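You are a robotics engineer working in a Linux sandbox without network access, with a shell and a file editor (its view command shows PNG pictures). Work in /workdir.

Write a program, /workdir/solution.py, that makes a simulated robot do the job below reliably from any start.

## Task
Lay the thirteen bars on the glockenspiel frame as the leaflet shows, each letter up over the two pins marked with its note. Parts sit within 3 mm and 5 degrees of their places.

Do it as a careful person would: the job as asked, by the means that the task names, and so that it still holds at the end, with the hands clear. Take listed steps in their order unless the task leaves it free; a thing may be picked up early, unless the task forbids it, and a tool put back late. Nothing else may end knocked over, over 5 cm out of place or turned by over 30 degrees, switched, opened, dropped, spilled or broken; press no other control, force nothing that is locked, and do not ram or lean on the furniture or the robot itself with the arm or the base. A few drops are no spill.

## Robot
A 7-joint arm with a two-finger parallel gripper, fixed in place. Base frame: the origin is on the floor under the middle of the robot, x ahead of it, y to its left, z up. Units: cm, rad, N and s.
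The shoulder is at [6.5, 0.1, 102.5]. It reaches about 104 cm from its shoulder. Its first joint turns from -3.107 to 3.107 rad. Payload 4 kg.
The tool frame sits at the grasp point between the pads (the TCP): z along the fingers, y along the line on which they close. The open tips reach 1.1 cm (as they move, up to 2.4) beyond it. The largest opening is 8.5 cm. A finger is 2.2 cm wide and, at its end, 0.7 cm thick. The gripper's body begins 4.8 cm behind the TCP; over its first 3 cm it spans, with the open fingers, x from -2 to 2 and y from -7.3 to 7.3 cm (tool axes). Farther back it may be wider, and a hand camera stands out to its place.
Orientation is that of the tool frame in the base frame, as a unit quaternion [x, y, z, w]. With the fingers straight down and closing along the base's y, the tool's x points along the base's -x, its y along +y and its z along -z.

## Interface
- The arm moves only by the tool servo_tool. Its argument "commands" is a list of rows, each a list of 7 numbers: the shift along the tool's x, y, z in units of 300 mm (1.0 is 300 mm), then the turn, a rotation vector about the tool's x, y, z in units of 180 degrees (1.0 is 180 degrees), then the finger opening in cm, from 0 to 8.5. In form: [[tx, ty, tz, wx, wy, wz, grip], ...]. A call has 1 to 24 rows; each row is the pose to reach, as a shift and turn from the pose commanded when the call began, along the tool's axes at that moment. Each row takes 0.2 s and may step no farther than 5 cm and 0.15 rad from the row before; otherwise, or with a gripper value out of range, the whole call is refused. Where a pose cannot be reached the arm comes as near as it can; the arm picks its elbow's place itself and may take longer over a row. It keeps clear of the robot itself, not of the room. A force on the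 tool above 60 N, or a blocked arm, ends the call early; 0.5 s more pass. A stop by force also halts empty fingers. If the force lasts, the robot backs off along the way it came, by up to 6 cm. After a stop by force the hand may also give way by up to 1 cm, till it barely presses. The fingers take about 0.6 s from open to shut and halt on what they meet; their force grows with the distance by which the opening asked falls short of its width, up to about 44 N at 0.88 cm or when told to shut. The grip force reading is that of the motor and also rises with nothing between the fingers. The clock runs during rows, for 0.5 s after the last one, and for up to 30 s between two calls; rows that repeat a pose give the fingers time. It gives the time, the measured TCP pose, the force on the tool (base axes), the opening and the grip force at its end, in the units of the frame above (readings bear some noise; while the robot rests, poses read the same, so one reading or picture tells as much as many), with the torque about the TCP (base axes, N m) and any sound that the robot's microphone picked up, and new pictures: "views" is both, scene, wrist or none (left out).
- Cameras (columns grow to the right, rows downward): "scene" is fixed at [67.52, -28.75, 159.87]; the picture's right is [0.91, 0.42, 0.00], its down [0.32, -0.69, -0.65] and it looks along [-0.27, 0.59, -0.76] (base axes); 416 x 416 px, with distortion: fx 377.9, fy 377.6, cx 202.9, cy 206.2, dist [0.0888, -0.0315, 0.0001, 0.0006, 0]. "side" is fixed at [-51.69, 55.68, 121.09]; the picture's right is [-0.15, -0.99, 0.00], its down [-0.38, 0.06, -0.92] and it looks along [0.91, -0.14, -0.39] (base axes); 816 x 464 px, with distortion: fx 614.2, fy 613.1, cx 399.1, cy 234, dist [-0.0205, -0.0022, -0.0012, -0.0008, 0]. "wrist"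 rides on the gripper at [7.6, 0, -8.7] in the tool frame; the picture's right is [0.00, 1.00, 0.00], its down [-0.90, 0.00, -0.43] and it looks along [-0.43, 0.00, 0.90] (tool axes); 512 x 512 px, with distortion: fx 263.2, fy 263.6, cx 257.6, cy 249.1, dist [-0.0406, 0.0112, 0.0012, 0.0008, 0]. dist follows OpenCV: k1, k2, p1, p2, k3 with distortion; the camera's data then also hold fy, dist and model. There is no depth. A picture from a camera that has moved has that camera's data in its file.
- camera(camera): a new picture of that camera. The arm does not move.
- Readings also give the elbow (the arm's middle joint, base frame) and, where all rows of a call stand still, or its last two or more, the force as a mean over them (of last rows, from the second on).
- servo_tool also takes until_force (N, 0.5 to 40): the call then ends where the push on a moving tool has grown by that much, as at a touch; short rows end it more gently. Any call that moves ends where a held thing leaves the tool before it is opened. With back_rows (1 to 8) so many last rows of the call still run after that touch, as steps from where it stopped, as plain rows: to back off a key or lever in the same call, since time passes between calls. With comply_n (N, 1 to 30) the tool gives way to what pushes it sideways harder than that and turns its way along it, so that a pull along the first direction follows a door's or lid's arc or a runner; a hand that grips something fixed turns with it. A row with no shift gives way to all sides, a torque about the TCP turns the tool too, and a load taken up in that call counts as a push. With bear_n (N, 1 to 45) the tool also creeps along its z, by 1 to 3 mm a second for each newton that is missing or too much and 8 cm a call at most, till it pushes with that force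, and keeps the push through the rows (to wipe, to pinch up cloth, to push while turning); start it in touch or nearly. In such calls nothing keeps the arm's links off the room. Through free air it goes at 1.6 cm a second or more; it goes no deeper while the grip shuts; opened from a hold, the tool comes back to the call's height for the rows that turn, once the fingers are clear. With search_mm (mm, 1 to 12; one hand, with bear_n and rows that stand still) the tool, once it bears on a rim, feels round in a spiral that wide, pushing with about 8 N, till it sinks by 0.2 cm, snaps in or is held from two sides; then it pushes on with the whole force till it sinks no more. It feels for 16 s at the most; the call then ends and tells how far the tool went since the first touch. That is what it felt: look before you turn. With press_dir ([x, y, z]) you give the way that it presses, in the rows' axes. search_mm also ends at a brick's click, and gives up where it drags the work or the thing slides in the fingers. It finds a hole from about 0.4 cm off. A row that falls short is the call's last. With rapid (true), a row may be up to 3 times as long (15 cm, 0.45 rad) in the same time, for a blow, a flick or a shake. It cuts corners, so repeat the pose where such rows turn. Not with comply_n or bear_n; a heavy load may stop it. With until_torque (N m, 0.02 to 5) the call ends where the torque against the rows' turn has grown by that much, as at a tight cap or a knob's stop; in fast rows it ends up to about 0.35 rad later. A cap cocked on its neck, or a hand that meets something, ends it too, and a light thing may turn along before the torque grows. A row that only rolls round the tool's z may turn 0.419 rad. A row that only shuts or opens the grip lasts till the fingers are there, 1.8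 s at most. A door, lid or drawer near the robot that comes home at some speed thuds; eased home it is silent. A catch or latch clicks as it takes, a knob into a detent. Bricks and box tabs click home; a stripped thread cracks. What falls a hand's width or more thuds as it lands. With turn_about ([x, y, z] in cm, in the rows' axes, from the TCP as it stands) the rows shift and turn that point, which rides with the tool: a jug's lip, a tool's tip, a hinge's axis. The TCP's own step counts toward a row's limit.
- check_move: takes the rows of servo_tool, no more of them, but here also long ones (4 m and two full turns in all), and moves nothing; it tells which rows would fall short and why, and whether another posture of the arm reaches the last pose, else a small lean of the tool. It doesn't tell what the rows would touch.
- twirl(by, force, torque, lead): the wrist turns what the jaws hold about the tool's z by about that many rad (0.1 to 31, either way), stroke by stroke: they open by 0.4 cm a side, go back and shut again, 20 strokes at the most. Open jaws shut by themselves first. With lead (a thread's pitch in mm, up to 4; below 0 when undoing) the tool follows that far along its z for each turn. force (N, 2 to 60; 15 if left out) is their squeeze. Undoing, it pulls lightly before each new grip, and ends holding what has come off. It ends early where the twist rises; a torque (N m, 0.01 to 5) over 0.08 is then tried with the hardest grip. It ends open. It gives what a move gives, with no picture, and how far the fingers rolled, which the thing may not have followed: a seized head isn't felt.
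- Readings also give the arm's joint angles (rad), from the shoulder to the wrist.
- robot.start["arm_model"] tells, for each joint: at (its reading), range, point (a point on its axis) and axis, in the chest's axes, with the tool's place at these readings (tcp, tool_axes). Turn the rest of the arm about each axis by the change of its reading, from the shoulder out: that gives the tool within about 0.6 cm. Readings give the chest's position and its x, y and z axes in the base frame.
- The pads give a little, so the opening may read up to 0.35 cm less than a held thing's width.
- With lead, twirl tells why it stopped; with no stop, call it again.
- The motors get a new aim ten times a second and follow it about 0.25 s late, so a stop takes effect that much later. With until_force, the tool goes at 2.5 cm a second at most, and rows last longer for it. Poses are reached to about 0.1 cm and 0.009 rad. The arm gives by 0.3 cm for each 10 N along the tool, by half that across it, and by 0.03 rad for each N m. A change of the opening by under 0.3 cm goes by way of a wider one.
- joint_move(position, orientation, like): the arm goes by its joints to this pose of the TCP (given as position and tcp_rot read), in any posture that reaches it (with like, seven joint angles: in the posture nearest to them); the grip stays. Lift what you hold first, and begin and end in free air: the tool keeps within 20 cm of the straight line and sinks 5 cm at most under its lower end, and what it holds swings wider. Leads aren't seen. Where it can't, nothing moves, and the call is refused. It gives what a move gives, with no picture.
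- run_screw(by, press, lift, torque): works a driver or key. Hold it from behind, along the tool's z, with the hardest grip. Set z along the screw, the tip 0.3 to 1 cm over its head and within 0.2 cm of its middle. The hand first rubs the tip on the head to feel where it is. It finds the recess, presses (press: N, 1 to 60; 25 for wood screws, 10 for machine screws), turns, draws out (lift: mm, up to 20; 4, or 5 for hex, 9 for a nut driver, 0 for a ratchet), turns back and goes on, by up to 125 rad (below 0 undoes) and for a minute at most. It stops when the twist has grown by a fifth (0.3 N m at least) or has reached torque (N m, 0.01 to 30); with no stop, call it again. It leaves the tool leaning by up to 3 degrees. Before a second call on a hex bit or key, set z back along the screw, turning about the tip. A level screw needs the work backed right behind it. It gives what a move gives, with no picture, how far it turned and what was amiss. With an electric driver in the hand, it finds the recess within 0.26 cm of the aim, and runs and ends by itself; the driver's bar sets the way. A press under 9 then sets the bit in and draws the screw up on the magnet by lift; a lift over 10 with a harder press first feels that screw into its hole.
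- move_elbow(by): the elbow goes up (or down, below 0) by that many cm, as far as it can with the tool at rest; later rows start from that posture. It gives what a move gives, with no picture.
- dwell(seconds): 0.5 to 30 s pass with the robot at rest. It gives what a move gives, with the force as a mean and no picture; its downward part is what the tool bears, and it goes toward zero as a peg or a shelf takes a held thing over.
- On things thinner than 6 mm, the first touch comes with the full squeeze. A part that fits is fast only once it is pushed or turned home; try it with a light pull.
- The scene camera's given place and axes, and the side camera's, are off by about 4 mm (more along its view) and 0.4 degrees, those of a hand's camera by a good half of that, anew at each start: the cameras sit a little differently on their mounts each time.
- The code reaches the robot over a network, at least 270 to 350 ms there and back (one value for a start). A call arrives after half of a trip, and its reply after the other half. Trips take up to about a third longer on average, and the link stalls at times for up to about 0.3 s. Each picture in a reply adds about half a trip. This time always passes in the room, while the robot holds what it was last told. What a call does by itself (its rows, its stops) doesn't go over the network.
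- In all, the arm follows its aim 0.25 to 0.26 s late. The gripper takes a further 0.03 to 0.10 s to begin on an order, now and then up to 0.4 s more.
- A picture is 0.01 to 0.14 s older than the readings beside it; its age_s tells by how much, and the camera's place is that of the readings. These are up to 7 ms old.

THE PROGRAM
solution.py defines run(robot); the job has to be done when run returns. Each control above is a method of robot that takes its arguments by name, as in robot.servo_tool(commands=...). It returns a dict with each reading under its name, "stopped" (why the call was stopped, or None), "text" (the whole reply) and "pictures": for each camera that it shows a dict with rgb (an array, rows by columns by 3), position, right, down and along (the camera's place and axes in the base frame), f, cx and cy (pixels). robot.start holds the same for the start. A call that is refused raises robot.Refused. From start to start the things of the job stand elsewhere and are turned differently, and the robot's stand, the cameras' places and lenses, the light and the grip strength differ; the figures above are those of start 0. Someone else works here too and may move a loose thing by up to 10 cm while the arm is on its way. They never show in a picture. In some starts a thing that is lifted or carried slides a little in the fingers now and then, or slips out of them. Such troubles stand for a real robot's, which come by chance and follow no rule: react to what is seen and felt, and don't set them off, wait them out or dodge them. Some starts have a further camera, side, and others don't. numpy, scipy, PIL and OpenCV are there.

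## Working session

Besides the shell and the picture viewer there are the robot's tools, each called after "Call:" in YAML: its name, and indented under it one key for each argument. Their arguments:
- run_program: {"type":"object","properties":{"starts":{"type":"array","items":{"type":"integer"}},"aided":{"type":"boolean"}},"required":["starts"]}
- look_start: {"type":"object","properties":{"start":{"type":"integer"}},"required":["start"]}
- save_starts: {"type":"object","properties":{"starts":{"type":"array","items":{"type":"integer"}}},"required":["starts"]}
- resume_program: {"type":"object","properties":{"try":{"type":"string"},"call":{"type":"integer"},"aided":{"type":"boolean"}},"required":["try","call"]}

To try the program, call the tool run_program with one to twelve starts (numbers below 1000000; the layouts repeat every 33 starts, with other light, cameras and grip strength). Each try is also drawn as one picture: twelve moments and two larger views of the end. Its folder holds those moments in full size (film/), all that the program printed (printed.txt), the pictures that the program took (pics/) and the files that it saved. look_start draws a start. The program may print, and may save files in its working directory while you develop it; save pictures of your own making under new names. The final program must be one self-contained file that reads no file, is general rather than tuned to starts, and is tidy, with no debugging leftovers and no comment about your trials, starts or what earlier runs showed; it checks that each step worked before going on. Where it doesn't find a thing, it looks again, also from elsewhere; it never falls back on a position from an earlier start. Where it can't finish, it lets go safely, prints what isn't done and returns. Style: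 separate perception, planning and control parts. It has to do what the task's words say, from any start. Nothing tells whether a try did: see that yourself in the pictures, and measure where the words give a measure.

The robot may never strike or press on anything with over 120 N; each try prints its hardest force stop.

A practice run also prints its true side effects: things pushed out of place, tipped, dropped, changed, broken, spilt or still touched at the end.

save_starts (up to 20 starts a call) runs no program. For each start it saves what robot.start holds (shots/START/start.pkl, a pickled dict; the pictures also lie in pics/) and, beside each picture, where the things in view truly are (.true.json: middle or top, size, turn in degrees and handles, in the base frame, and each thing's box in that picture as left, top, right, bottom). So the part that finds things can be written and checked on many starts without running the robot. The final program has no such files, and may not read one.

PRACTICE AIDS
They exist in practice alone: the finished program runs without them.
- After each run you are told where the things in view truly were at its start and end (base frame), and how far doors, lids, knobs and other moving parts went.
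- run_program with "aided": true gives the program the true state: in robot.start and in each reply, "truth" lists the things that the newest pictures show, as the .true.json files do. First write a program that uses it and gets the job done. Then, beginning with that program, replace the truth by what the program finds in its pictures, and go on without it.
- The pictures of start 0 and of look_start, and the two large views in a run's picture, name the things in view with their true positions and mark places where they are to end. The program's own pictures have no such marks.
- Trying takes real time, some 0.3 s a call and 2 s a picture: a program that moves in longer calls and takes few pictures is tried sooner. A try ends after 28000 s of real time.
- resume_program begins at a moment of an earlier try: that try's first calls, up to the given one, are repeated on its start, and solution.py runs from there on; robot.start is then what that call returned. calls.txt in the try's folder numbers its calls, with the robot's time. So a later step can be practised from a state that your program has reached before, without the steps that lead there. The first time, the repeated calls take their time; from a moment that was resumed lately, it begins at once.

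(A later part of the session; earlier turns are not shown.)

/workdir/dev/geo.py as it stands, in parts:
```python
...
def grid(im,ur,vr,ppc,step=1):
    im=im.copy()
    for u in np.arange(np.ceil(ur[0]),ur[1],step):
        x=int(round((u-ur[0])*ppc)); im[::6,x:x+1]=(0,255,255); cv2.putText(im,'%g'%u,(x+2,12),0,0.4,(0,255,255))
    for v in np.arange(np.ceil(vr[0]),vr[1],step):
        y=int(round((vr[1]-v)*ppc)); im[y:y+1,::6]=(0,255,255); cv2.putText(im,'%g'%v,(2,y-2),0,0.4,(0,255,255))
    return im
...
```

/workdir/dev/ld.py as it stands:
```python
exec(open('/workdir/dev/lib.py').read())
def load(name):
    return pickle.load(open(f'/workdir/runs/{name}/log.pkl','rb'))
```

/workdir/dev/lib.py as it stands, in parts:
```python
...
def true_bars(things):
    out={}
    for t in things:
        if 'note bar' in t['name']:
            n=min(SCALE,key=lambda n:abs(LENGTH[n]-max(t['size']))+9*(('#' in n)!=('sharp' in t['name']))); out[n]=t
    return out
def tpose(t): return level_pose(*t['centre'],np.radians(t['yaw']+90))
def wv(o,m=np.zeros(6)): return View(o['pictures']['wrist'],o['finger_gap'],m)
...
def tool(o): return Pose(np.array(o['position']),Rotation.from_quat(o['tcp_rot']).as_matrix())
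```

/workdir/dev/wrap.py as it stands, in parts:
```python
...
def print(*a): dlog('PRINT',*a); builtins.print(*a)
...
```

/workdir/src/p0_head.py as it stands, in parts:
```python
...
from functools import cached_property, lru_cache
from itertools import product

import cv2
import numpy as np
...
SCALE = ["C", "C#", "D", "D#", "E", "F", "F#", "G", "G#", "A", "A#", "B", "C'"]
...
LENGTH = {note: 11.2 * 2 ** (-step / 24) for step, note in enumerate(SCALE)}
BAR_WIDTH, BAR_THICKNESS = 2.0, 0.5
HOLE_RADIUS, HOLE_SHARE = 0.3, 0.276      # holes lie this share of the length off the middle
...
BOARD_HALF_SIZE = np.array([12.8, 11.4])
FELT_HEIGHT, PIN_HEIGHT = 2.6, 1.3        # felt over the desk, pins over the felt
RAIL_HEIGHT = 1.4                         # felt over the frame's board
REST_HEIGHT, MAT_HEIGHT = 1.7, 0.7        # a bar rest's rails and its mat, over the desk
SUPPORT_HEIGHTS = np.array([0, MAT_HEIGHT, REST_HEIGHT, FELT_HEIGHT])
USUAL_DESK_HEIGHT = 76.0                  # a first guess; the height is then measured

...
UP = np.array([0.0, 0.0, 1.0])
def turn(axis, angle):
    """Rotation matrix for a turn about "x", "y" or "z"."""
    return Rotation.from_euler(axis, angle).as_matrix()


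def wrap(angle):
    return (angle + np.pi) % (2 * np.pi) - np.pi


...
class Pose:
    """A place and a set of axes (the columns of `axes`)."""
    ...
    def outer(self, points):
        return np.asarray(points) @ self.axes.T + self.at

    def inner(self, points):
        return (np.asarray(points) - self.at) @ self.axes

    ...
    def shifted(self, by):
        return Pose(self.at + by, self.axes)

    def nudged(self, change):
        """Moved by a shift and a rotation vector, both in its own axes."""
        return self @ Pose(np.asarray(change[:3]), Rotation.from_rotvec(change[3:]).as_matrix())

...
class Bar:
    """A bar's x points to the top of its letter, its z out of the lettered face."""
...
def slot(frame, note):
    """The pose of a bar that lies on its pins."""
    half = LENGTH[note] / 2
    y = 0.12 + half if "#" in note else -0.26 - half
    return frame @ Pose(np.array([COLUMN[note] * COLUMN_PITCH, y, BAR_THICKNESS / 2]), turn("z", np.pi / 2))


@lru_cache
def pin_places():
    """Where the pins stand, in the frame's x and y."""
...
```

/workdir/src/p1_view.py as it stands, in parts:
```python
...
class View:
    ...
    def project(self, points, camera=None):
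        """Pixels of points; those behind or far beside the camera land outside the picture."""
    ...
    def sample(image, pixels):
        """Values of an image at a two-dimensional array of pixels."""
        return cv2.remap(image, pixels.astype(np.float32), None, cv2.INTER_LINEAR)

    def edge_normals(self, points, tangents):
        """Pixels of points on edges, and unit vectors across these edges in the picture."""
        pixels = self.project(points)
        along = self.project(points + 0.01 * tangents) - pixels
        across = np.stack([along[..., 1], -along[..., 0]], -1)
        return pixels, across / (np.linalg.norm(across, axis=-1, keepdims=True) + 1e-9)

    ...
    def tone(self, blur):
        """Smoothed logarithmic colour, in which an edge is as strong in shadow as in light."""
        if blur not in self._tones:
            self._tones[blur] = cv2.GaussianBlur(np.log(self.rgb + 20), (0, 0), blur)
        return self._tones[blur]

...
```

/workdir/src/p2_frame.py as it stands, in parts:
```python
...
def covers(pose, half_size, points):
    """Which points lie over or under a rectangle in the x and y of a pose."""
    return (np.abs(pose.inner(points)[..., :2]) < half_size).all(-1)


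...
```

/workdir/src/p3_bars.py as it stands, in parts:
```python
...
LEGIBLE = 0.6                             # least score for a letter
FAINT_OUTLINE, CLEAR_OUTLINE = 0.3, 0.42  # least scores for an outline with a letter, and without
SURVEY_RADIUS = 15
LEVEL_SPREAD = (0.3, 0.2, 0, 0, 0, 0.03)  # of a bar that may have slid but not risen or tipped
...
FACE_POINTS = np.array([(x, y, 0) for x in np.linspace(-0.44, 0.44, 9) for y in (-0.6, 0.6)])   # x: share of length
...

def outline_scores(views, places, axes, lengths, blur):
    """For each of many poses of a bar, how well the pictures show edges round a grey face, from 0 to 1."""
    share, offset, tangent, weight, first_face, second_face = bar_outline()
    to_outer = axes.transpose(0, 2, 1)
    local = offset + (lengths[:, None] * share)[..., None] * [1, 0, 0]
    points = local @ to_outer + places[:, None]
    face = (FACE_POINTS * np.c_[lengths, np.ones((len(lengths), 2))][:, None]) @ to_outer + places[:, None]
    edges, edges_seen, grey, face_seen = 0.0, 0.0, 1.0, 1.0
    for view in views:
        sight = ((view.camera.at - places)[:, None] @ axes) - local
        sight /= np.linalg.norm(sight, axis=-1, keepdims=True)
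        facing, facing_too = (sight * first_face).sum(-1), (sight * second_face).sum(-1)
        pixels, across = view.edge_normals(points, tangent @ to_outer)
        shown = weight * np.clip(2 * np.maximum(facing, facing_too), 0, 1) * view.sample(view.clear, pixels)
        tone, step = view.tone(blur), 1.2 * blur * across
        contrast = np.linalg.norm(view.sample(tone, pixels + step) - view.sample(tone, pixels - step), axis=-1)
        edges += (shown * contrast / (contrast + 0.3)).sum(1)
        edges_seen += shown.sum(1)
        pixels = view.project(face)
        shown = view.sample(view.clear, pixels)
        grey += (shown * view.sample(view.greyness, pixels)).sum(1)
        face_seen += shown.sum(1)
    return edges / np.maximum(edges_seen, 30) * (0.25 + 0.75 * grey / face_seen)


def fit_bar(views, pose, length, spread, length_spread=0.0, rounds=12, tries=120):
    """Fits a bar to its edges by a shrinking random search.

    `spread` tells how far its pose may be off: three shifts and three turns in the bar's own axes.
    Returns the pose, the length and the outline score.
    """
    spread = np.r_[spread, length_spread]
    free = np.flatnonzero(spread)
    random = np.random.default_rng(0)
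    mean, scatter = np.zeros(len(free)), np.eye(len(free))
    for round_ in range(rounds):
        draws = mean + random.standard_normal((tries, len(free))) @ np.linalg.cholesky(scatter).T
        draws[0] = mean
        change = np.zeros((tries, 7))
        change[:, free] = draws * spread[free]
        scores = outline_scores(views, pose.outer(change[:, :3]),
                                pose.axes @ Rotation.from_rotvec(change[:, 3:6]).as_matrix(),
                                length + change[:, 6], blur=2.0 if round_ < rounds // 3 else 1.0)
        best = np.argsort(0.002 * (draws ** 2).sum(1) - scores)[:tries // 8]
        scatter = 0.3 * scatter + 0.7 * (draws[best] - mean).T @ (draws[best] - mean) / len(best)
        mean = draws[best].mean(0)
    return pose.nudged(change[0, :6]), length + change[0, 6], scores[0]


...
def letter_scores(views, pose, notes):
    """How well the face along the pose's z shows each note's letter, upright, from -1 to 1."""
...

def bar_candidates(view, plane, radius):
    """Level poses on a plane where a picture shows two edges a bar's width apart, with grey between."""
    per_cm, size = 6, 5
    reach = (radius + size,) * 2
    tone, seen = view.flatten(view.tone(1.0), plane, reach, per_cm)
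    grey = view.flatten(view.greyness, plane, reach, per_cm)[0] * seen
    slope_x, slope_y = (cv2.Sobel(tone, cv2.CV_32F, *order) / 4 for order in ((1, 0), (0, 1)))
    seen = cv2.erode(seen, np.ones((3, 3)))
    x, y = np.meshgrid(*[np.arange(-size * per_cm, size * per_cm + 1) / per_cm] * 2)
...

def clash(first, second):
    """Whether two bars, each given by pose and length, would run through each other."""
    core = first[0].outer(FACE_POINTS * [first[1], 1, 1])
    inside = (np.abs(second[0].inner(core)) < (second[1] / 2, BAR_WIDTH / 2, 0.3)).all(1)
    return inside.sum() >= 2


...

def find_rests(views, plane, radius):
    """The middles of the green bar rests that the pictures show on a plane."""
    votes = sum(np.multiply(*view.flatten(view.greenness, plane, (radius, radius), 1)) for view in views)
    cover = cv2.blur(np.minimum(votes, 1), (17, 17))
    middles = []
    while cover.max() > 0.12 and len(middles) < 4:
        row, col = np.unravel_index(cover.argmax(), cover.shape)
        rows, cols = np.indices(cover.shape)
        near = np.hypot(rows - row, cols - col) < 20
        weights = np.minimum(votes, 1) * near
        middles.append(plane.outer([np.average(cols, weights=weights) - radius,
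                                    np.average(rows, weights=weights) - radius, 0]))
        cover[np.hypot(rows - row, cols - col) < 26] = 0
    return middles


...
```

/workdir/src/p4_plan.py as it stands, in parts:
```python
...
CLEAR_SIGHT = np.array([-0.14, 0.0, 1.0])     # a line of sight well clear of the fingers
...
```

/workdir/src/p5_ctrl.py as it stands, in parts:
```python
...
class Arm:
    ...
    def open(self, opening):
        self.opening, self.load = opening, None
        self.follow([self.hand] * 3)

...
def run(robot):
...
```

```bash
cd /workdir; rm -rf src_v2; cp -r src src_v2; python - <<'E'
import re
s=open('src/p3_bars.py').read()
a=s.index('def clash(first'); b=s.index('def find_rests(')
new='''def support_heights(frame, point):
    """The heights at which a bar can lie level at a point: on the frame, or on the desk or a bar rest."""
    if covers(frame, BOARD_HALF_SIZE, point):
        return frame.at[2] + np.array([-RAIL_HEIGHT, 0, BAR_THICKNESS])
    return frame.at[2] - FELT_HEIGHT + np.array([0, MAT_HEIGHT, REST_HEIGHT])


def find_ends(views, pose):
    """Slides a bar along its axis, at every note's length.  Returns the pose and length that fit best."""
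    shifts, lengths = (grid.ravel() for grid in np.meshgrid(np.arange(-3.6, 3.7, 0.2), list(LENGTH.values())))
    places = pose.outer(np.outer(shifts, (1, 0, 0)))
    best = outline_scores(views, places, np.tile(pose.axes, (len(places), 1, 1)), lengths, blur=2.0).argmax()
    return Pose(places[best], pose.axes), lengths[best]


def along_sight(seed, eye, top):
    """The bar that an eye sees where it sees the seed, with its top face at a given height."""
    sight = eye - seed.at
    return seed.shifted(sight / sight[2] * (top - seed.at[2]) - UP * BAR_THICKNESS / 2)


def fit_level_bar(views, seed, eye, frame):
    """The outline of a bar that lies level on some support, where an eye sees the seed."""
    outlines = []
    for height in support_heights(frame, seed.at):
        start = along_sight(seed, eye, height + BAR_THICKNESS)
        pose = fit_bar(views, start, 9.0, (0, 0.25, 0, 0, 0, 0.04), rounds=3, tries=48).pose
        outlines.append(fit_bar(views, *find_ends(views, pose), LEVEL_SPREAD, 0.2, rounds=9, tries=64))
    return max(outlines, key=lambda outline: outline.score)


def fit_tilted_bar(views, seed, eye):
    """The outline of a bar that lies anyhow, where an eye sees the seed."""
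    starts = [along_sight(seed, eye, seed.at[2] + rise) for rise in (-1.1, 0.2, 1.5)]
    outlines = [fit_bar(views, start, 9.6, (1.2, 0.3, 0.6, 0.4, 0.15, 0.05), 1.0, rounds=9) for start in starts]
    pose = max(outlines, key=lambda outline: outline.score).pose
    return fit_bar(views, *find_ends(views, pose), (0.3, 0.15, 0.25, 0.2, 0.06, 0.02), 0.3, rounds=15)


def explains(view, outline, seed):
    """Whether a well fitted outline accounts for a candidate in a picture."""
    axis = view.project(outline.pose.outer(np.outer(np.linspace(-8, 8, 50), (1, 0, 0))))
    return (outline.score > SURE_OUTLINE and abs(seed.axes[:, 0] @ outline.pose.axes[:, 0]) > 0.98
            and np.linalg.norm(axis - view.project(seed.at), axis=1).min() < 6)


def clash(first, second):
    """Whether the bars in two outlines would run through each other."""
    core = first.pose.outer(FACE_POINTS * [first.length, 1, 1])
    return (np.abs(second.pose.inner(core)) < (second.length / 2, BAR_WIDTH / 2, 0.3)).all(1).sum() >= 2


def find_outlines(views, plane, frame, known, thorough):
    """Adds to the `known` outlines those of other bars near a plane's origin.

    Only a thorough search, which starts from the last picture as well as the first, finds tilted bars.
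    """
    outlines = list(known)
    for view in (views[0], views[-1]) if thorough else views[:1]:
        for seed in bar_candidates(view, plane, SURVEY_RADIUS):
            if any(explains(view, outline, seed) for outline in outlines):
                continue
            outline = fit_level_bar(views, seed, view.camera.at, frame)
            if thorough and outline.score > FAINT_OUTLINE - 0.08:
                tilted = fit_tilted_bar(views, seed, view.camera.at)
                outline = tilted if tilted.score > outline.score + 0.03 else outline
            outlines.append(outline)
    kept = list(known)
    for outline in sorted(outlines[len(known):], key=lambda outline: -outline.score):
        if outline.score > FAINT_OUTLINE and not any(clash(outline, other) for other in kept):
            kept.append(outline)
    return kept


def name_bars(views, outlines, maybe_face_down):
    """Gives outlines their notes, each at most once, by their lengths and letters.

    A bar that shows no letter is taken to lie face down, if its length fits a note in `maybe_face_down`.
    """
    turns = [np.eye(3), turn("z", np.pi), turn("x", np.pi), turn("y", np.pi)]
    options, costs = [], np.zeros((len(outlines), len(SCALE)))
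    for row, (pose, length, score) in enumerate(outlines):
        poses = sorted((Pose(pose.at, pose.axes @ t) for t in turns), key=lambda p: p.axes[2, 2])
        letters = np.array([letter_scores(views, p, SCALE) for p in poses])
        legible = letters.max() > LEGIBLE
        options.append([Bar(note, poses[column.argmax() if legible else 0], score, column.max())
                        for note, column in zip(SCALE, letters.T)])
        if legible:
            doubt = 5 * (letters.max() - letters.max(0))
        else:
            blank = score > CLEAR_OUTLINE and not washed_out(views, pose)
            doubt = np.where(np.isin(SCALE, maybe_face_down) & blank, 0.7, 9)
        costs[row] = ((length - np.array([LENGTH[n] for n in SCALE])) / 0.7) ** 2 + doubt - 2.5 * score
    costs = np.minimum(costs, 0)
    return [options[row][col] for row, col in zip(*linear_sum_assignment(costs)) if costs[row, col] < 0]


def find_bars(views, plane, frame, expected, maybe_face_down=(), thorough=False):
    """The bars that lie near a plane's origin, from pictures taken at several places."""
    confirmed = (follow_bar(views, bar.note, bar.pose, LEVEL_SPREAD, retry=False) for bar in expected)
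    known = [Outline(bar.pose, LENGTH[bar.note], bar.outline_score) for bar in confirmed if bar]
    return name_bars(views, find_outlines(views, plane, frame, known, thorough), maybe_face_down)


def follow_bar(views, note, pose, spread, retry=True):
    """The bar with this note near a pose at which it is expected, letter up, or None."""
    for widen in (1, 3) if retry else (1,):
        found, _, score = fit_bar(views, pose, LENGTH[note], np.multiply(spread, widen), rounds=18)
        letters = letter_scores(views, found, SCALE)
        own = letters[SCALE.index(note)]
        if score > FAINT_OUTLINE and own > max(LEGIBLE, letters.max() - 0.04):
            return Bar(note, found, score, own)
        if score > CLEAR_OUTLINE and letters.max() < LEGIBLE and washed_out(views, found):
            return Bar(note, found, score, own)
    return None


'''
s=s[:a]+new+s[b:]
s=s.replace('''    return pose.nudged(change[0, :6]), length + change[0, 6], scores[0]''','''    return Outline(pose.nudged(change[0, :6]), length + change[0, 6], scores[0])''')
s=s.replace('''    `spread` tells how far its pose may be off: three shifts and three turns in the bar's own axes.
    Returns the pose, the length and the outline score.
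''','''    `spread` tells how far its pose may be off: three shifts and three turns in the bar's own axes.
''')
s=s.replace('''SURVEY_RADIUS = 15''','''SURE_OUTLINE = 0.55                       # an outline this good needs no second fit
SURVEY_RADIUS = 15''')
s=s.replace('''@lru_cache
def bar_outline():''','''class Outline(NamedTuple):
    """Something with the shape of a bar, and how well the pictures show that shape."""
    pose: Pose
    length: float
    score: float


@lru_cache
def bar_outline():''')
s=s.replace('''def bar_candidates(''','''def washed_out(views, pose):
    """Whether glare turns the middle of a bar white in all pictures."""
    middle = pose.outer(FACE_POINTS * [1.2, 0.7, 0])[None]
    return all(view.sample(view.rgb, view.project(middle)).mean() > 235 for view in views)


def bar_candidates(''')
open('src/p3_bars.py','w').write(s)
s=open('src/p0_head.py').read()
s=s.replace('from itertools import product\n','from itertools import product\nfrom typing import NamedTuple\n')
s=s.replace('SUPPORT_HEIGHTS = np.array([0, MAT_HEIGHT, REST_HEIGHT, FELT_HEIGHT])\n','')
open('src/p0_head.py','w').write(s)
E
cat > dev/t18.py <<'E'
exec(open('/workdir/dev/ld.py').read())
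def inspects(R):
    idx=[i for i,o in enumerate(R) if o.get('pictures') and 'inspect' in o['tag']]
    for k in range(0,len(idx)-2,3): yield idx[k:k+3]
def plane_of(v,o,fr):
    h=tool(o); cam=h.outer([7.6,0,-8.7]); s=h.axes@CLEAR_SIGHT; z=fr.at[2]-FELT_HEIGHT+2.2
    return Pose(cam+s*(z-cam[2])/s[2],fr.axes)
if __name__=='__main__':
  for name in sys.argv[1:]:
    R=load(name)
    for g in list(inspects(R))[:2]:
        o=R[g[-1]]; fr=Pose(*o['frame']); views=[wv(R[i],o['mount']) for i in g]; pl=plane_of(views[0],R[g[0]],fr)
        t=time.process_time(); bars=find_bars(views,pl,fr,[]); t=time.process_time()-t
        tb={n:t_ for n,t_ in true_bars(o['truth']).items() if np.abs(pl.inner(t_['centre'])[:2]).max()<17}
        miss=[n for n in tb if n not in [b.note for b in bars]]
        err=np.array([np.r_[np.abs(b.pose.at-tb[b.note]['centre']),abs(np.degrees(wrap(b.pose.heading-tpose(tb[b.note]).heading)))] if b.note in tb else [9]*4 for b in bars])
        print(name,g,len(bars),'MISS' if miss else '',miss,err.max(0),'o%.2f l%.2f'%(min(b.outline_score for b in bars),min(b.letter_score for b in bars)),'%.1fs'%t,flush=True)
E
export OMP_NUM_THREADS=1; A=$(ls runs | grep -E "^01[2-5]" | grep -v start41); (python dev/t18.py $(echo $A | cut -d' ' -f1-12) > /tmp/o1 &  python dev/t18.py $(echo $A | cut -d' ' -f13-) > /tmp/o2; wait); cat /tmp/o1 /tmp/o2
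```

```text
012_start10 [7, 8, 9] 6  [] [0.101 0.132 0.016 0.569] o0.55 l0.89 8.0s
012_start10 [10, 11, 12] 7  [] [0.072 0.136 0.016 0.995] o0.49 l0.83 9.0s
012_start5 [6, 7, 8] 6  [] [0.122 0.043 0.018 0.407] o0.53 l0.90 9.4s
012_start5 [9, 10, 11] 7  [] [0.08  0.102 0.018 0.86 ] o0.49 l0.83 8.2s
012_start6 [7, 8, 9] 6  [] [0.076 0.122 0.034 0.725] o0.51 l0.87 8.8s
012_start6 [10, 11, 12] 7  [] [0.075 0.186 0.034 0.803] o0.45 l0.82 8.4s
012_start7 [7, 8, 9] 6  [] [0.047 0.105 0.001 0.705] o0.50 l0.88 9.9s
012_start7 [10, 11, 12] 7  [] [0.034 0.12  0.001 0.859] o0.46 l0.83 9.0s
013_start12 [7, 8, 9] 6  [] [0.075 0.145 0.009 0.495] o0.52 l0.88 9.8s
013_start12 [10, 11, 12] 7  [] [0.104 0.146 0.009 0.708] o0.44 l0.83 8.8s
013_start13 [7, 8, 9] 6  [] [0.077 0.146 0.01  0.65 ] o0.47 l0.90 9.2s
013_start13 [10, 11, 12] 7  [] [0.1   0.202 0.01  1.134] o0.54 l0.82 7.3s
013_start14 [7, 8, 9] 6  [] [0.141 0.036 0.001 0.297] o0.54 l0.90 8.5s
013_start14 [10, 11, 12] 7  [] [0.127 0.125 0.001 0.583] o0.48 l0.82 8.5s
013_start15 [6, 7, 8] 6  [] [0.129 0.082 0.017 0.873] o0.52 l0.89 10.2s
013_start15 [9, 10, 11] 7  [] [0.091 0.118 0.017 0.363] o0.54 l0.84 7.9s
013_start16 [7, 8, 9] 6  [] [0.08  0.105 0.024 0.784] o0.58 l0.88 8.9s
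013_start16 [11, 12, 13] 7  [] [0.057 0.141 0.024 0.525] o0.57 l0.83 8.5s
013_start17 [6, 7, 8] 6  [] [0.083 0.052 0.04  0.771] o0.57 l0.91 9.9s
013_start17 [9, 10, 11] 7  [] [0.094 0.072 0.04  0.494] o0.52 l0.81 9.4s
014_start18 [6, 7, 8] 6  [] [0.248 0.164 0.063 0.562] o0.54 l0.89 12.3s
014_start18 [9, 10, 11] 7  [] [0.202 0.165 0.063 0.915] o0.48 l0.85 10.3s
014_start19 [7, 8, 9] 6  [] [0.136 0.175 0.011 0.942] o0.52 l0.90 14.1s
014_start19 [10, 11, 12] 7  [] [0.16  0.146 0.011 0.474] o0.52 l0.83 14.6s
014_start20 [7, 8, 9] 7  [] [0.087 0.122 0.004 0.404] o0.53 l0.84 8.3s
014_start20 [11, 12, 13] 6  [] [0.104 0.115 0.004 0.791] o0.53 l0.90 10.9s
014_start21 [7, 8, 9] 6  [] [0.084 0.123 0.046 0.722] o0.55 l0.89 9.7s
014_start21 [10, 11, 12] 7  [] [0.11  0.137 0.046 0.968] o0.47 l0.84 8.2s
015_start22 [7, 8, 9] 6  [] [0.103 0.125 0.028 0.734] o0.52 l0.90 9.0s
015_start22 [10, 11, 12] 7  [] [0.115 0.151 0.028 0.885] o0.47 l0.85 9.3s
015_start33 [6, 7, 8] 7  [] [0.092 0.07  0.011 0.385] o0.54 l0.81 8.7s
015_start33 [9, 10, 11] 6  [] [0.136 0.074 0.011 0.998] o0.50 l0.91 9.0s
015_start34 [7, 8, 9] 6  [] [0.13  0.091 0.038 0.319] o0.50 l0.88 10.4s
015_start34 [10, 11, 12] 7  [] [0.123 0.141 0.038 0.502] o0.44 l0.85 7.7s
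015_start35 [7, 8, 9] 6  [] [0.133 0.114 0.004 0.626] o0.54 l0.89 8.4s
015_start35 [10, 11, 12] 7  [] [0.17  0.139 0.004 0.872] o0.52 l0.83 6.7s
015_start36 [6, 7, 8] 6  [] [0.162 0.186 0.006 0.878] o0.52 l0.89 9.2s
015_start36 [9, 10, 11] 7  [] [0.111 0.22  0.006 1.082] o0.45 l0.83 7.7s
015_start37 [6, 7, 8] 6  [] [0.116 0.083 0.047 0.358] o0.56 l0.89 7.2s
015_start37 [9, 10, 11] 7  [] [0.109 0.102 0.047 0.54 ] o0.51 l0.84 7.0s
015_start38 [7, 8, 9] 7  [] [0.082 0.164 0.054 0.531] o0.53 l0.85 7.5s
015_start38 [10, 11, 12] 6  [] [0.165 0.185 0.054 0.268] o0.53 l0.90 9.5s
015_start39 [7, 8, 9] 6  [] [0.132 0.097 0.017 0.664] o0.55 l0.89 11.7s
015_start39 [10, 11, 12] 7  [] [0.149 0.145 0.017 0.492] o0.54 l0.83 12.2s
015_start40 [7, 8, 9] 6  [] [0.075 0.139 0.037 1.296] o0.50 l0.86 12.3s
015_start40 [10, 11, 12] 7  [] [0.07  0.157 0.037 0.47 ] o0.53 l0.80 11.3s
015_start42 [7, 8, 9] 6  [] [0.263 0.209 0.063 1.358] o0.54 l0.87 11.3s
015_start42 [10, 11, 12] 7  [] [0.261 0.186 0.063 0.919] o0.50 l0.84 10.1s
015_start43 [6, 7, 8] 6  [] [0.121 0.112 0.034 0.702] o0.53 l0.82 12.1s
015_start43 [9, 10, 11] 7  [] [0.114 0.165 0.034 0.933] o0.52 l0.81 9.5s
```

```bash
cd /workdir; cat > dev/t19.py <<'E'
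exec(open('/workdir/dev/t18.py').read().split("if __name__")[0])
for name in sys.argv[1:]:
    R=load(name); done=set()
    for g in list(inspects(R))[2:]:
        o=R[g[-1]]; fr=Pose(*o['frame']); views=[wv(R[i],o['mount']) for i in g]; pl=plane_of(views[0],R[g[0]],fr)
        tb={n:t_ for n,t_ in true_bars(o['truth']).items() if np.abs(pl.inner(t_['centre'])[:2]).max()<20}
        odd={n:t_ for n,t_ in tb.items() if t_['tilt']>3 or not(abs(t_['centre'][2]-77.9)<.1 or np.linalg.norm(slot(fr,n).at-t_['centre'])<.5)}
        odd={n:t_ for n,t_ in odd.items() if np.abs(pl.inner(t_['centre'])[:2]).max()<14}
        key=(tuple(np.round(pl.at[:2]/3)),tuple((n,tuple(np.round(t_['centre']))) for n,t_ in odd.items()))
        if not odd or key in done: continue
        done.add(key)
        exp=[Bar(n,tpose(t_)) for n,t_ in tb.items() if n not in odd]
        t=time.process_time(); bars=find_bars(views,pl,fr,exp,list(odd),True); t=time.process_time()-t
        B={b.note:b for b in bars}
        for n,t_ in odd.items():
            b=B.get(n); print(name[-2:],g[0],n,fr.inner(t_['centre']).round(1),'tilt',t_['tilt'],'yaw',round(t_['yaw']),'->',b and '%s h%.0f up%.2f o%.2f l%.2f'%((b.pose.at-t_['centre']).round(2),np.degrees(wrap(b.pose.heading-tpose(t_).heading)),b.pose.axes[2,2],b.outline_score,b.letter_score),'%.0fs'%t,flush=True)
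E
export OMP_NUM_THREADS=1; (timeout 560 python dev/t19.py 014_start18 014_start20 > /tmp/o1 & timeout 560 python dev/t19.py 014_start19 014_start21 > /tmp/o2; wait); cat /tmp/o1 /tmp/o2
```

```text
18 41 F# [-5.8 -3.1  0.5] tilt 176 yaw 115 -> [-0.    0.07  0.26] h-179 up-1.00 o0.53 l0.23 70s
18 55 F# [ -2.4 -13.7  -2.4] tilt 180 yaw 46 -> None 77s
18 61 F# [ -2.4 -13.7  -2.4] tilt 180 yaw 46 -> [-0.11 -0.07  0.06] h180 up-1.00 o0.58 l0.07 47s
18 97 F# [ -2.1 -13.7  -2.4] tilt 180 yaw 45 -> [-0.05 -0.06  0.06] h-179 up-1.00 o0.59 l0.35 39s
18 111 F# [ -2.5 -13.7  -2.4] tilt 180 yaw 46 -> [-19.66  -1.81   2.6 ] h-159 up-0.97 o0.49 l0.00 70s
18 117 C# [-8.5  6.4  0.2] tilt 0 yaw -45 -> [-0.22  0.13  0.06] h0 up1.00 o0.59 l0.93 47s
18 117 D# [-5.7  6.   0.2] tilt 0 yaw -47 -> [-0.1   0.1   0.06] h0 up1.00 o0.57 l0.92 47s
18 117 F# [ -2.5 -13.7  -2.4] tilt 180 yaw 46 -> [-0.11  0.01  0.06] h-180 up-1.00 o0.58 l0.27 47s
18 131 F# [ -7.1 -13.7  -2.4] tilt 0 yaw 47 -> [-0.06  0.14  0.06] h1 up1.00 o0.33 l0.83 72s
18 134 F# [ -7.1 -13.7  -2.4] tilt 0 yaw 47 -> [-0.18  0.01  0.06] h1 up1.00 o0.41 l0.83 68s
19 30 D# [14.8 -7.6 -2.3] tilt 0 yaw -45 -> [ 0.14 -0.24  0.29] h0 up0.99 o0.44 l0.88 66s
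19 39 D# [14.8 -7.6 -2.3] tilt 0 yaw -45 -> [ 0.08 -0.25 -0.01] h-1 up1.00 o0.34 l0.87 55s
19 135 A# [-15.3  -9.5  -2.3] tilt 0 yaw -19 -> [-0.03 -0.09 -0.01] h0 up1.00 o0.58 l0.87 54s
19 143 A# [-15.3  -9.5  -2.3] tilt 0 yaw -19 -> [ 0.05 -0.21  0.69] h0 up1.00 o0.34 l0.91 57s
19 206 D# [14.8 -7.6 -2.3] tilt 0 yaw -45 -> None 45s
19 206 F [14.  -6.5 -1.8] tilt 0 yaw -45 -> [ 0.1  -0.1   0.19] h-0 up1.00 o0.74 l0.88 45s
19 209 D# [14.8 -7.6 -2.3] tilt 0 yaw -45 -> None 59s
19 209 F [14.  -6.5 -1.8] tilt 0 yaw -45 -> [ 0.11 -0.09  0.19] h-0 up1.00 o0.73 l0.89 59s
19 297 D# [15.  -7.5 -2.3] tilt 0 yaw -45 -> None 58s
19 297 F [14.2 -6.5 -1.8] tilt 0 yaw -45 -> [ 0.15 -0.06  0.19] h0 up1.00 o0.77 l0.89 58s
19 308 D# [15.  -7.5 -2.3] tilt 0 yaw -45 -> None 43s
19 308 F [14.2 -6.5 -1.8] tilt 0 yaw -45 -> [ 0.1  -0.08  0.19] h-0 up1.00 o0.76 l0.89 43s
19 320 D# [15.  -7.5 -2.3] tilt 0 yaw -45 -> None 66s
19 320 F [14.2 -6.5 -1.8] tilt 0 yaw -45 -> [ 0.1  -0.33  0.67] h-1 up1.00 o0.76 l0.91 66s
```

```bash
cd /workdir; python - <<'E'
s=open('src/p3_bars.py').read()
a=s.index('def outline_scores('); b=s.index('def fit_bar(')
new='''def outline_scores(views, places, axes, lengths, blur):
    """For each of many like poses of a bar, how well the pictures show edges round a grey face, from 0 to 1."""
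    share, offset, tangent, weight, first_face, second_face = bar_outline()
    along = lengths[:, None, None] * axes[:, None, :, 0]
    points = np.float32(places[:, None] + share[:, None] * along + offset @ axes.transpose(0, 2, 1))
    face = np.float32(places[:, None] + FACE_POINTS[:, :1] * along + FACE_POINTS[:, 1:2] * axes[:, None, :, 1])
    edges, edges_seen, grey, face_seen = 0.0, 0.0, 1.0, 1.0
    for view in views:
        sight = (view.camera.at - points[0]) @ axes[0]
        facing = np.maximum((sight * first_face).sum(1), (sight * second_face).sum(1)) / np.linalg.norm(sight, axis=1)
        front = facing > 0
        step = 1.2 * blur * view.edge_normals(points[0, front], tangent[front] @ axes[0].T)[1]
        pixels = view.project(points[:, front])
        shown = (weight * np.minimum(2 * facing, 1))[front] * view.sample(view.clear, pixels)
        change = view.sample(view.tone(blur), pixels + step) - view.sample(view.tone(blur), pixels - step)
        contrast = np.sqrt(np.einsum("...i,...i", change, change))
        edges += (shown * contrast / (contrast + 0.3)).sum(1)
        edges_seen += shown.sum(1)
        pixels = view.project(face)
        shown = view.sample(view.clear, pixels)
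        grey += (shown * view.sample(view.greyness, pixels)).sum(1)
        face_seen += shown.sum(1)
    return edges / np.maximum(edges_seen, 30) * (0.25 + 0.75 * grey / face_seen)


'''
s=s[:a]+new+s[b:]
open('src/p3_bars.py','w').write(s)
E
cat > /tmp/a.py <<'E'
exec(open('/workdir/dev/t18.py').read().split("if __name__")[0])
import cProfile,pstats
R=load('015_start36'); g=list(inspects(R))[1]
o=R[g[-1]]; fr=Pose(*o['frame']); views=[wv(R[i],o['mount']) for i in g]; pl=plane_of(views[0],R[g[0]],fr)
cProfile.run('bars=find_bars(views,pl,fr,[])','/tmp/prof'); pstats.Stats('/tmp/prof').sort_stats('tottime').print_stats(10)
E
OMP_NUM_THREADS=1 python /tmp/a.py | cut -c1-150 | head -24
```

```text
Tue Dec 22 07:24:02 2026    /tmp/prof

         183152 function calls (183142 primitive calls) in 4.229 seconds

   Ordered by: internal time
   List reduced from 233 to 10 due to restriction <10>

   ncalls  tottime  percall  cumtime  percall filename:lineno(function)
     4894    1.083    0.000    1.514    0.000 /workdir/src/p1_view.py:20(project)
      390    0.787    0.002    3.284    0.008 /workdir/src/p3_bars.py:41(outline_scores)
     6022    0.514    0.000    0.514    0.000 {remap}
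      798    0.355    0.000    0.355    0.000 {matchTemplate}
    11369    0.313    0.000    0.313    0.000 {method 'reduce' of 'numpy.ufunc' objects}
     5034    0.302    0.000    0.304    0.000 /workdir/src/p0_head.py:82(inner)
     1170    0.098    0.000    0.098    0.000 {built-in method numpy._core._multiarray_umath.c_einsum}
       60    0.084    0.001    2.516    0.042 /workdir/src/p3_bars.py:66(fit_bar)
        1    0.058    0.058    0.477    0.477 /workdir/src/p3_bars.py:134(bar_candidates)
```

```bash
cd /workdir; python - <<'E'
s=open('src/p3_bars.py').read()
s=s.replace("points = np.float32(places[:, None] + share[:, None] * along + offset @ axes.transpose(0, 2, 1))","points = places[:, None] + share[:, None] * along + offset @ axes.transpose(0, 2, 1)")
s=s.replace("face = np.float32(places[:, None] + FACE_POINTS[:, :1] * along + FACE_POINTS[:, 1:2] * axes[:, None, :, 1])","face = places[:, None] + FACE_POINTS[:, :1] * along + FACE_POINTS[:, 1:2] * axes[:, None, :, 1]")
a=s.index('def fit_tilted_bar('); b=s.index('def name_bars(')
new='''def fit_tilted_bar(views, level):
    """The outline of a bar that may lie anyhow near a level outline, which is kept unless that is clearly better."""
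    starts = [along_sight(level.pose, views[0].camera.at, level.pose.at[2] + rise) for rise in (0.25, 1.2)]
    outlines = [fit_bar(views, start, 9.6, (1.2, 0.3, 0.6, 0.4, 0.15, 0.05), 1.0, rounds=9) for start in starts]
    pose = max(outlines, key=lambda outline: outline.score).pose
    tilted = fit_bar(views, *find_ends(views, pose), (0.3, 0.15, 0.25, 0.2, 0.06, 0.02), 0.3, rounds=15)
    return tilted if tilted.score > level.score + 0.03 else level


def explains(view, outline, seed):
    """Whether an outline accounts for a candidate in a picture."""
    axis = view.project(outline.pose.outer(np.outer(np.linspace(-8, 8, 50), (1, 0, 0))))
    return (abs(seed.axes[:, 0] @ outline.pose.axes[:, 0]) > 0.98
            and np.linalg.norm(axis - view.project(seed.at), axis=1).min() < 6)


def clash(first, second):
    """Whether the bars in two outlines would run through each other."""
    core = first.pose.outer(FACE_POINTS * [first.length, 1, 1])
    return (np.abs(second.pose.inner(core)) < (second.length / 2, BAR_WIDTH / 2, 0.3)).all(1).sum() >= 2


def best_outlines(outlines, known):
    """The outlines, best first, that run through no better one and through none that is known."""
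    kept = []
    for outline in sorted(outlines, key=lambda outline: -outline.score):
        if not any(clash(outline, other) for other in known + kept):
            kept.append(outline)
    return kept


def find_outlines(views, plane, frame, known, thorough):
    """The outlines of bars near a plane's origin, other than those that are known.

    Only a thorough search, which starts from the last picture as well as the first, finds tilted bars.
    """
    outlines = []
    for view in (views[0], views[-1]) if thorough else views[:1]:
        for seed in bar_candidates(view, plane, SURVEY_RADIUS):
            sure = known + [outline for outline in outlines if outline.score > SURE_OUTLINE]
            if not any(explains(view, outline, seed) for outline in sure):
                outlines.append(fit_level_bar(views, seed, view.camera.at, frame))
    outlines = best_outlines(outlines, known)
    if thorough:
        outlines[:6] = [fit_tilted_bar(views, outline) for outline in outlines[:6]]
    return [outline for outline in best_outlines(outlines, known) if outline.score > FAINT_OUTLINE]


def hole_score(views, outline):
    """How much the fainter of a bar's two holes stands out from the face round it, in the best picture."""
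    angles = np.arange(12) * np.pi / 6
    ring = np.stack([np.cos(angles), np.sin(angles), 0 * angles], -1)
    scores = []
    for end, view in product((-1, 1), views):
        face = np.sign(outline.pose.inner(view.camera.at)[2]) * BAR_THICKNESS / 2
        rings = np.array([0.15 * ring, 0.55 * ring]) + [end * HOLE_SHARE * outline.length, 0, face]
        hole, round_it = view.sample(view.tone(0.5), view.project(outline.pose.outer(rings)))
        scores.append(np.linalg.norm(hole.mean(0) - round_it.mean(0)) - np.linalg.norm(round_it.std(0)))
    return np.reshape(scores, (2, -1)).max(1).min()


'''
s=s[:a]+new+s[b:]
s=s.replace("return name_bars(views, find_outlines(views, plane, frame, known, thorough), maybe_face_down)","return name_bars(views, known + find_outlines(views, plane, frame, known, thorough), maybe_face_down)")
open('src/p3_bars.py','w').write(s)
s=open('dev/t19.py').read()
s=s.replace("        B={b.note","""        for ol in LAST[0]:
            d=min(np.linalg.norm(ol.pose.at-t_['centre']) for t_ in true_bars(o['truth']).values())
            if ol.score>0.36 or d<1: print('      ','REAL' if d<1 else 'junk',fr.inner(ol.pose.at).round(1),'up%.2f o%.2f hole %.2f'%(ol.pose.axes[2,2],ol.score,hole_score(views,ol)))
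        B={b.note""")
s=s.replace("for name in sys","""LAST=[0]; _fo=find_outlines
def find_outlines(*a): LAST[0]=_fo(*a); return LAST[0]
for name in sys""")
open('dev/t19.py','w').write(s)
E
export OMP_NUM_THREADS=1; (timeout 570 python dev/t19.py 014_start18 014_start20 > /tmp/o1 & timeout 570 python dev/t19.py 014_start21 014_start19  > /tmp/o2; wait); grep -hv "^   " /tmp/o1 /tmp/o2; echo; grep -h REAL /tmp/o1 /tmp/o2 | awk '{print $(NF-2)"/"$NF}' | tr '\n' ' '; echo; echo; grep -h junk /tmp/o1 /tmp/o2 | awk '{print $(NF-2)"/"$NF}' | tr '\n' ' '
```

```text
18 41 F# [-5.8 -3.1  0.5] tilt 176 yaw 115 -> [-0.    0.07  0.26] h-179 up-1.00 o0.53 l0.23 14s
18 55 F# [ -2.4 -13.7  -2.4] tilt 180 yaw 46 -> None 19s
18 61 F# [ -2.4 -13.7  -2.4] tilt 180 yaw 46 -> [-0.11 -0.07  0.06] h180 up-1.00 o0.58 l0.08 11s
18 97 F# [ -2.1 -13.7  -2.4] tilt 180 yaw 45 -> [-0.05 -0.06  0.06] h-179 up-1.00 o0.59 l0.35 13s
18 111 F# [ -2.5 -13.7  -2.4] tilt 180 yaw 46 -> None 19s
18 117 C# [-8.5  6.4  0.2] tilt 0 yaw -45 -> [-0.22  0.13  0.06] h0 up1.00 o0.59 l0.93 13s
18 117 D# [-5.7  6.   0.2] tilt 0 yaw -47 -> [-0.1   0.1   0.06] h0 up1.00 o0.57 l0.92 13s
18 117 F# [ -2.5 -13.7  -2.4] tilt 180 yaw 46 -> [-0.11  0.02  0.06] h-180 up-1.00 o0.58 l0.26 13s
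18 131 F# [ -7.1 -13.7  -2.4] tilt 0 yaw 47 -> [-0.06  0.14  0.06] h1 up1.00 o0.33 l0.83 17s
18 134 F# [ -7.1 -13.7  -2.4] tilt 0 yaw 47 -> [-0.18  0.01  0.06] h1 up1.00 o0.41 l0.83 18s
18 145 F# [ 0.1 -2.8  0.2] tilt 0 yaw -61 -> [-0.12  0.04  0.06] h1 up1.00 o0.63 l0.82 15s
18 181 A# [2.2 0.9 0.7] tilt 0 yaw -31 -> [-0.12  0.08  0.06] h-1 up1.00 o0.52 l0.91 16s
20 31 D# [21.3 -8.9 -2.4] tilt 0 yaw -33 -> [-0.   -0.01  0.  ] h0 up1.00 o0.44 l0.90 18s
20 39 D# [21.3 -8.9 -2.4] tilt 0 yaw -33 -> [0.09 0.06 0.  ] h0 up1.00 o0.35 l0.89 16s
20 48 D# [21.3 -8.9 -2.4] tilt 0 yaw -33 -> [0.07 0.02 0.7 ] h1 up1.00 o0.35 l0.87 16s
20 97 G# [ 5.6 -2.   0.2] tilt 0 yaw -20 -> [0.04 0.01 0.  ] h0 up1.00 o0.64 l0.91 11s
20 106 G# [ 5.6 -2.   0.2] tilt 0 yaw -19 -> [0.05 0.04 0.  ] h0 up1.00 o0.61 l0.91 10s
20 165 E [-8.3 -6.6  0.8] tilt 142 yaw 135 -> None 10s
20 168 E [-8.3 -6.6  0.8] tilt 142 yaw 135 -> [ 0.05  0.11 -0.1 ] h-180 up-1.00 o0.55 l0.34 11s
19 30 D# [14.8 -7.6 -2.3] tilt 0 yaw -45 -> [ 0.16 -0.26  0.25] h-0 up0.97 o0.44 l0.88 16s
19 39 D# [14.8 -7.6 -2.3] tilt 0 yaw -45 -> [ 0.08 -0.25 -0.01] h-1 up1.00 o0.34 l0.87 15s
19 135 A# [-15.3  -9.5  -2.3] tilt 0 yaw -19 -> [-0.03 -0.1  -0.01] h0 up1.00 o0.58 l0.87 12s
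19 143 A# [-15.3  -9.5  -2.3] tilt 0 yaw -19 -> [ 0.05 -0.2   0.6 ] h0 up1.00 o0.34 l0.91 16s
19 206 D# [14.8 -7.6 -2.3] tilt 0 yaw -45 -> None 10s
19 206 F [14.  -6.5 -1.8] tilt 0 yaw -45 -> [ 0.1  -0.1   0.19] h-0 up1.00 o0.74 l0.88 10s
19 209 D# [14.8 -7.6 -2.3] tilt 0 yaw -45 -> None 12s
19 209 F [14.  -6.5 -1.8] tilt 0 yaw -45 -> [ 0.11 -0.09  0.19] h-0 up1.00 o0.73 l0.89 12s
19 297 D# [15.  -7.5 -2.3] tilt 0 yaw -45 -> None 15s
19 297 F [14.2 -6.5 -1.8] tilt 0 yaw -45 -> [ 0.11 -0.08  0.2 ] h-2 up0.99 o0.77 l0.87 15s
19 308 D# [15.  -7.5 -2.3] tilt 0 yaw -45 -> [-1.91 11.14  3.05] h-90 up-1.00 o0.44 l0.08 13s
19 308 F [14.2 -6.5 -1.8] tilt 0 yaw -45 -> [ 0.1  -0.08  0.19] h-0 up1.00 o0.76 l0.89 13s
19 320 D# [15.  -7.5 -2.3] tilt 0 yaw -45 -> None 18s
19 320 F [14.2 -6.5 -1.8] tilt 0 yaw -45 -> [ 0.1 -0.1  0.2] h-0 up0.99 o0.78 l0.92 18s

o0.53/0.64 o0.35/0.30 o0.58/0.66 o0.59/0.55 o0.59/0.70 o0.34/0.23 o0.59/0.57 o0.58/0.52 o0.57/0.76 o0.33/0.28 o0.41/0.22 o0.63/1.45 o0.52/0.81 o0.44/0.73 o0.44/0.58 o0.35/0.33 o0.35/0.24 o0.35/0.24 o0.64/1.61 o0.61/2.42 o0.61/0.00 o0.64/0.00 o0.59/0.00 o0.55/1.09 o0.44/0.55 o0.34/0.26 o0.34/0.35 o0.58/0.69 o0.34/0.48 o0.74/1.64 o0.73/1.52 o0.77/1.83 o0.71/1.43 o0.76/1.89 o0.78/1.99 o0.66/1.06 o0.65/1.07 

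o0.41/-0.04 o0.43/-0.01 o0.42/0.00 o0.45/-0.13 o0.36/-0.04 o0.44/-0.01 o0.42/-0.04 o0.37/-0.04 o0.41/-0.03 o0.38/-0.04 o0.37/-0.03 o0.39/0.00 o0.37/-0.09 o0.37/0.92 o0.53/0.93 o0.44/0.01 o0.38/0.00 o0.36/-0.18 
```

```bash
cd /workdir; grep -h -A3 -E "REAL.*hole 0.00|junk.*hole 0.9" /tmp/o1 /tmp/o2 | cut -c1-140; grep -n "def " src/p3_bars.py
```

```text
       REAL [-8.8  5.9  0.5] up0.98 o0.61 hole 0.00
       junk [-9.1 -6.9 -1.2] up1.00 o0.37 hole -0.09
20 165 E [-8.3 -6.6  0.8] tilt 142 yaw 135 -> None 10s
       REAL [-0.1  4.8  0.8] up0.99 o0.64 hole 0.00
       REAL [2.9 4.3 0.2] up1.00 o0.59 hole 0.00
       REAL [-8.4 -6.5  0.7] up1.00 o0.55 hole 1.09
       junk [-9.5 -0.1  0.7] up1.00 o0.37 hole 0.92
20 168 E [-8.3 -6.6  0.8] tilt 142 yaw 135 -> [ 0.05  0.11 -0.1 ] h-180 up-1.00 o0.55 l0.34 11s
--
       junk [15.1 -6.2 -0. ] up0.95 o0.53 hole 0.93
19 297 D# [15.  -7.5 -2.3] tilt 0 yaw -45 -> None 15s
19 297 F [14.2 -6.5 -1.8] tilt 0 yaw -45 -> [ 0.11 -0.08  0.2 ] h-2 up0.99 o0.77 l0.87 15s
       REAL [14.3 -6.5 -1.6] up1.00 o0.76 hole 1.89
23:def bar_outline():
41:def outline_scores(views, places, axes, lengths, blur):
66:def fit_bar(views, pose, length, spread, length_spread=0.0, rounds=12, tries=120):
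90:def letter_template(note):
110:def stroke_contrast(patch):
114:def letter_scores(views, pose, notes):
128:def washed_out(views, pose):
134:def bar_candidates(view, plane, radius):
149:        def band(image, offset, half_width):
167:def support_heights(frame, point):
174:def find_ends(views, pose):
182:def along_sight(seed, eye, top):
188:def fit_level_bar(views, seed, eye, frame):
198:def fit_tilted_bar(views, level):
207:def explains(view, outline, seed):
214:def clash(first, second):
220:def best_outlines(outlines, known):
229:def find_outlines(views, plane, frame, known, thorough):
246:def hole_score(views, outline):
259:def name_bars(views, outlines, maybe_face_down):
282:def find_bars(views, plane, frame, expected, maybe_face_down=(), thorough=False):
289:def follow_bar(views, note, pose, spread, retry=True):
302:def find_rests(views, plane, radius):
318:def find_bare_desk(views, plane, half_size, ignore):
```

```bash
cd /workdir; grep -vE "^        [A-G][#']? .*up1.00|fit_frame" runs/014_start20/log.txt | awk '/^#16[0-9]/{f=1} f' | cut -c1-170 | head -50; echo ....; grep -vE "^        [A-G][#']? .*up1.00|fit_frame" runs/014_start19/log.txt | awk '/^#2[0-9] /{f=1} f' | cut -c1-170 | head -24
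```

```text
#161 pick E -> P[-0.01 -0.02 -0.93] [  0.1  -2.8 179.7] t=578
INJECT drop at row 12 of 16
#162 place FAILED the bar slipped out of the fingers
PRINT E: the bar slipped out of the fingers
#167 find_bars -> 
        E [24.87 50.96 79.28] h45 up-0.92 o0.53 l0.44 | err [ 0.07  0.06 -0.12] -180 tilt 142 t=592
#167 plan_grasp FAILED the fingers find no room round the bar
PRINT E: the fingers find no room round the bar
#170 find_bars -> 
        E [24.88 50.97 79.34] h45 up-0.95 o0.57 l0.44 | err [ 0.08  0.07 -0.06] -180 tilt 142 t=622
#170 plan_grasp FAILED the fingers find no room round the bar
PRINT E: the fingers find no room round the bar
#173 find_bars -> 
        E [24.87 50.98 79.39] h45 up-0.95 o0.56 l0.42 | err [ 0.07  0.08 -0.01] -180 tilt 142 t=652
#173 plan_grasp FAILED the fingers find no room round the bar
PRINT E: the fingers find no room round the bar
#176 find_bars -> 
        E [24.88 50.99 79.41] h45 up-0.93 o0.56 l0.39 | err [0.08 0.09 0.01] -180 tilt 142 t=680
#176 plan_grasp FAILED the fingers find no room round the bar
PRINT E: the fingers find no room round the bar
#179 find_bars -> 
        E [24.89 50.96 79.34] h45 up-0.95 o0.57 l0.40 | err [ 0.09  0.06 -0.06] -180 tilt 142 t=707
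#179 plan_grasp FAILED the fingers find no room round the bar
PRINT E: the fingers find no room round the bar
#182 find_bars -> 
        E [24.9  50.98 79.32] h45 up-0.96 o0.56 l0.42 | err [ 0.1   0.08 -0.08] -180 tilt 142 t=734
#182 plan_grasp FAILED the fingers find no room round the bar
PRINT E: the fingers find no room round the bar
#185 find_bars -> 
        E [24.87 50.97 79.31] h45 up-0.95 o0.57 l0.43 | err [ 0.07  0.07 -0.09] -180 tilt 142 t=766
#185 plan_grasp FAILED the fingers find no room round the bar
PRINT E: the fingers find no room round the bar
#188 find_bars -> 
        E [24.87 50.97 79.37] h45 up-0.95 o0.57 l0.43 | err [ 0.07  0.07 -0.03] -180 tilt 142 t=794
#188 plan_grasp FAILED the fingers find no room round the bar
PRINT E: the fingers find no room round the bar
#191 find_bars -> 
        E [24.88 50.96 79.3 ] h45 up-0.95 o0.57 l0.43 | err [ 0.08  0.06 -0.1 ] -180 tilt 142 t=823
#191 plan_grasp FAILED the fingers find no room round the bar
PRINT E: the fingers find no room round the bar
#191 plan_grasp F -> G(P[53.96 18.04 76.9 ] [ 48.7   0.  180. ] op3.2 sp1.00 True) t=823
#192 follow_bar F -> F [53.9  18.04 77.9 ] h48 up1.00 o0.80 l0.91 | err [0.   0.04 0.  ] 0 tilt 0 t=846
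#194 feel -> -0.05 t=850
#196 pick F -> P[-0.01 -0.08 -1.02] [  0.1  -0.4 179.9] t=853
#197 follow_bar F -> F [30.63 47.07 81.33] h45 up1.00 o0.73 l0.90 | err [ 0.03 -0.03  0.03] 0 tilt 1 t=857
#201 feel -> 0.03 t=862
#203 place F -> None t=865
#204 follow_bar F -> F [30.77 47.24 78.74] h45 up1.00 o0.77 l0.90 | err [ 0.07  0.04 -0.06] 0 tilt 0 t=867
#204 plan_grasp G -> G(P[ 4.3  64.06 76.9 ] [ 63.9   0.  180. ] op3.2 sp1.00 True) t=867
#205 follow_bar G -> G [ 4.29 64.01 77.9 ] h64 up1.00 o0.81 l0.88 | err [-0.01  0.01  0.  ] -0 tilt 0 t=871
....
#20 feel -> -0.00 t=106
#22 place C# -> None t=109
#23 follow_bar C# -> C# [47.49 59.52 78.53] h44 up1.00 o0.51 l0.94 | err [ 0.09 -0.08 -0.27] 0 tilt 0 t=111
#23 plan_grasp D# -> G(P[60.56 26.54 76.95] [ 47.2  -3.  180. ] op3.2 sp0.97 True) t=111
#24 follow_bar D# -> D# [60.59 26.52 77.89] h47 up1.00 o0.50 l0.89 | err [ 0.09 -0.08 -0.01] -0 tilt 0 t=116
#26 feel -> -0.00 t=120
#28 pick D# -> P[ 0.09  0.04 -0.95] [  0.   -3.1 179.8] t=123
INJECT drop at row 3 of 15
#29 place FAILED the bar slipped out of the fingers
PRINT D#: the bar slipped out of the fingers
#32 find_bars -> 
#32 plan_grasp D# -> G(P[54.73 33.49 76.03] [ 44.1  -3.  180. ] op2.2 sp0.89 True) t=133
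#33 follow_bar D# -> D# [54.91 33.61 76.89] h44 up1.00 o0.44 l0.86 | err [0.21 0.01 0.69] -1 tilt 0 t=164
   #35 advance/pick/feel STOP stopped in row 7: the force on the tool changed by as much a [54.74 33.49 79.25] [0.3, -1.1, 1.0] 2.27
#35 feel -> 0.83 t=168
#36 pick FAILED the fingers did not close on a bar
PRINT D#: the fingers did not close on a bar
#41 find_bars -> 
#41 plan_grasp D# -> G(P[53.93 32.59 75.97] [ 43.8   0.  180. ] op2.6 sp0.92 True) t=178
#42 follow_bar D# -> D# [54.86 33.56 76.89] h44 up1.00 o0.42 l0.87 | err [ 0.16 -0.04  0.69] -1 tilt 0 t=205
   #44 advance/pick/feel STOP stopped in row 8: the force on the tool changed by as much a [53.97 32.7  79.17] [-0.1, -0.2, 0.3] 2.56
#44 feel -> 0.80 t=209
#45 pick FAILED the fingers did not close on a bar
PRINT D#: the fingers did not close on a bar
```

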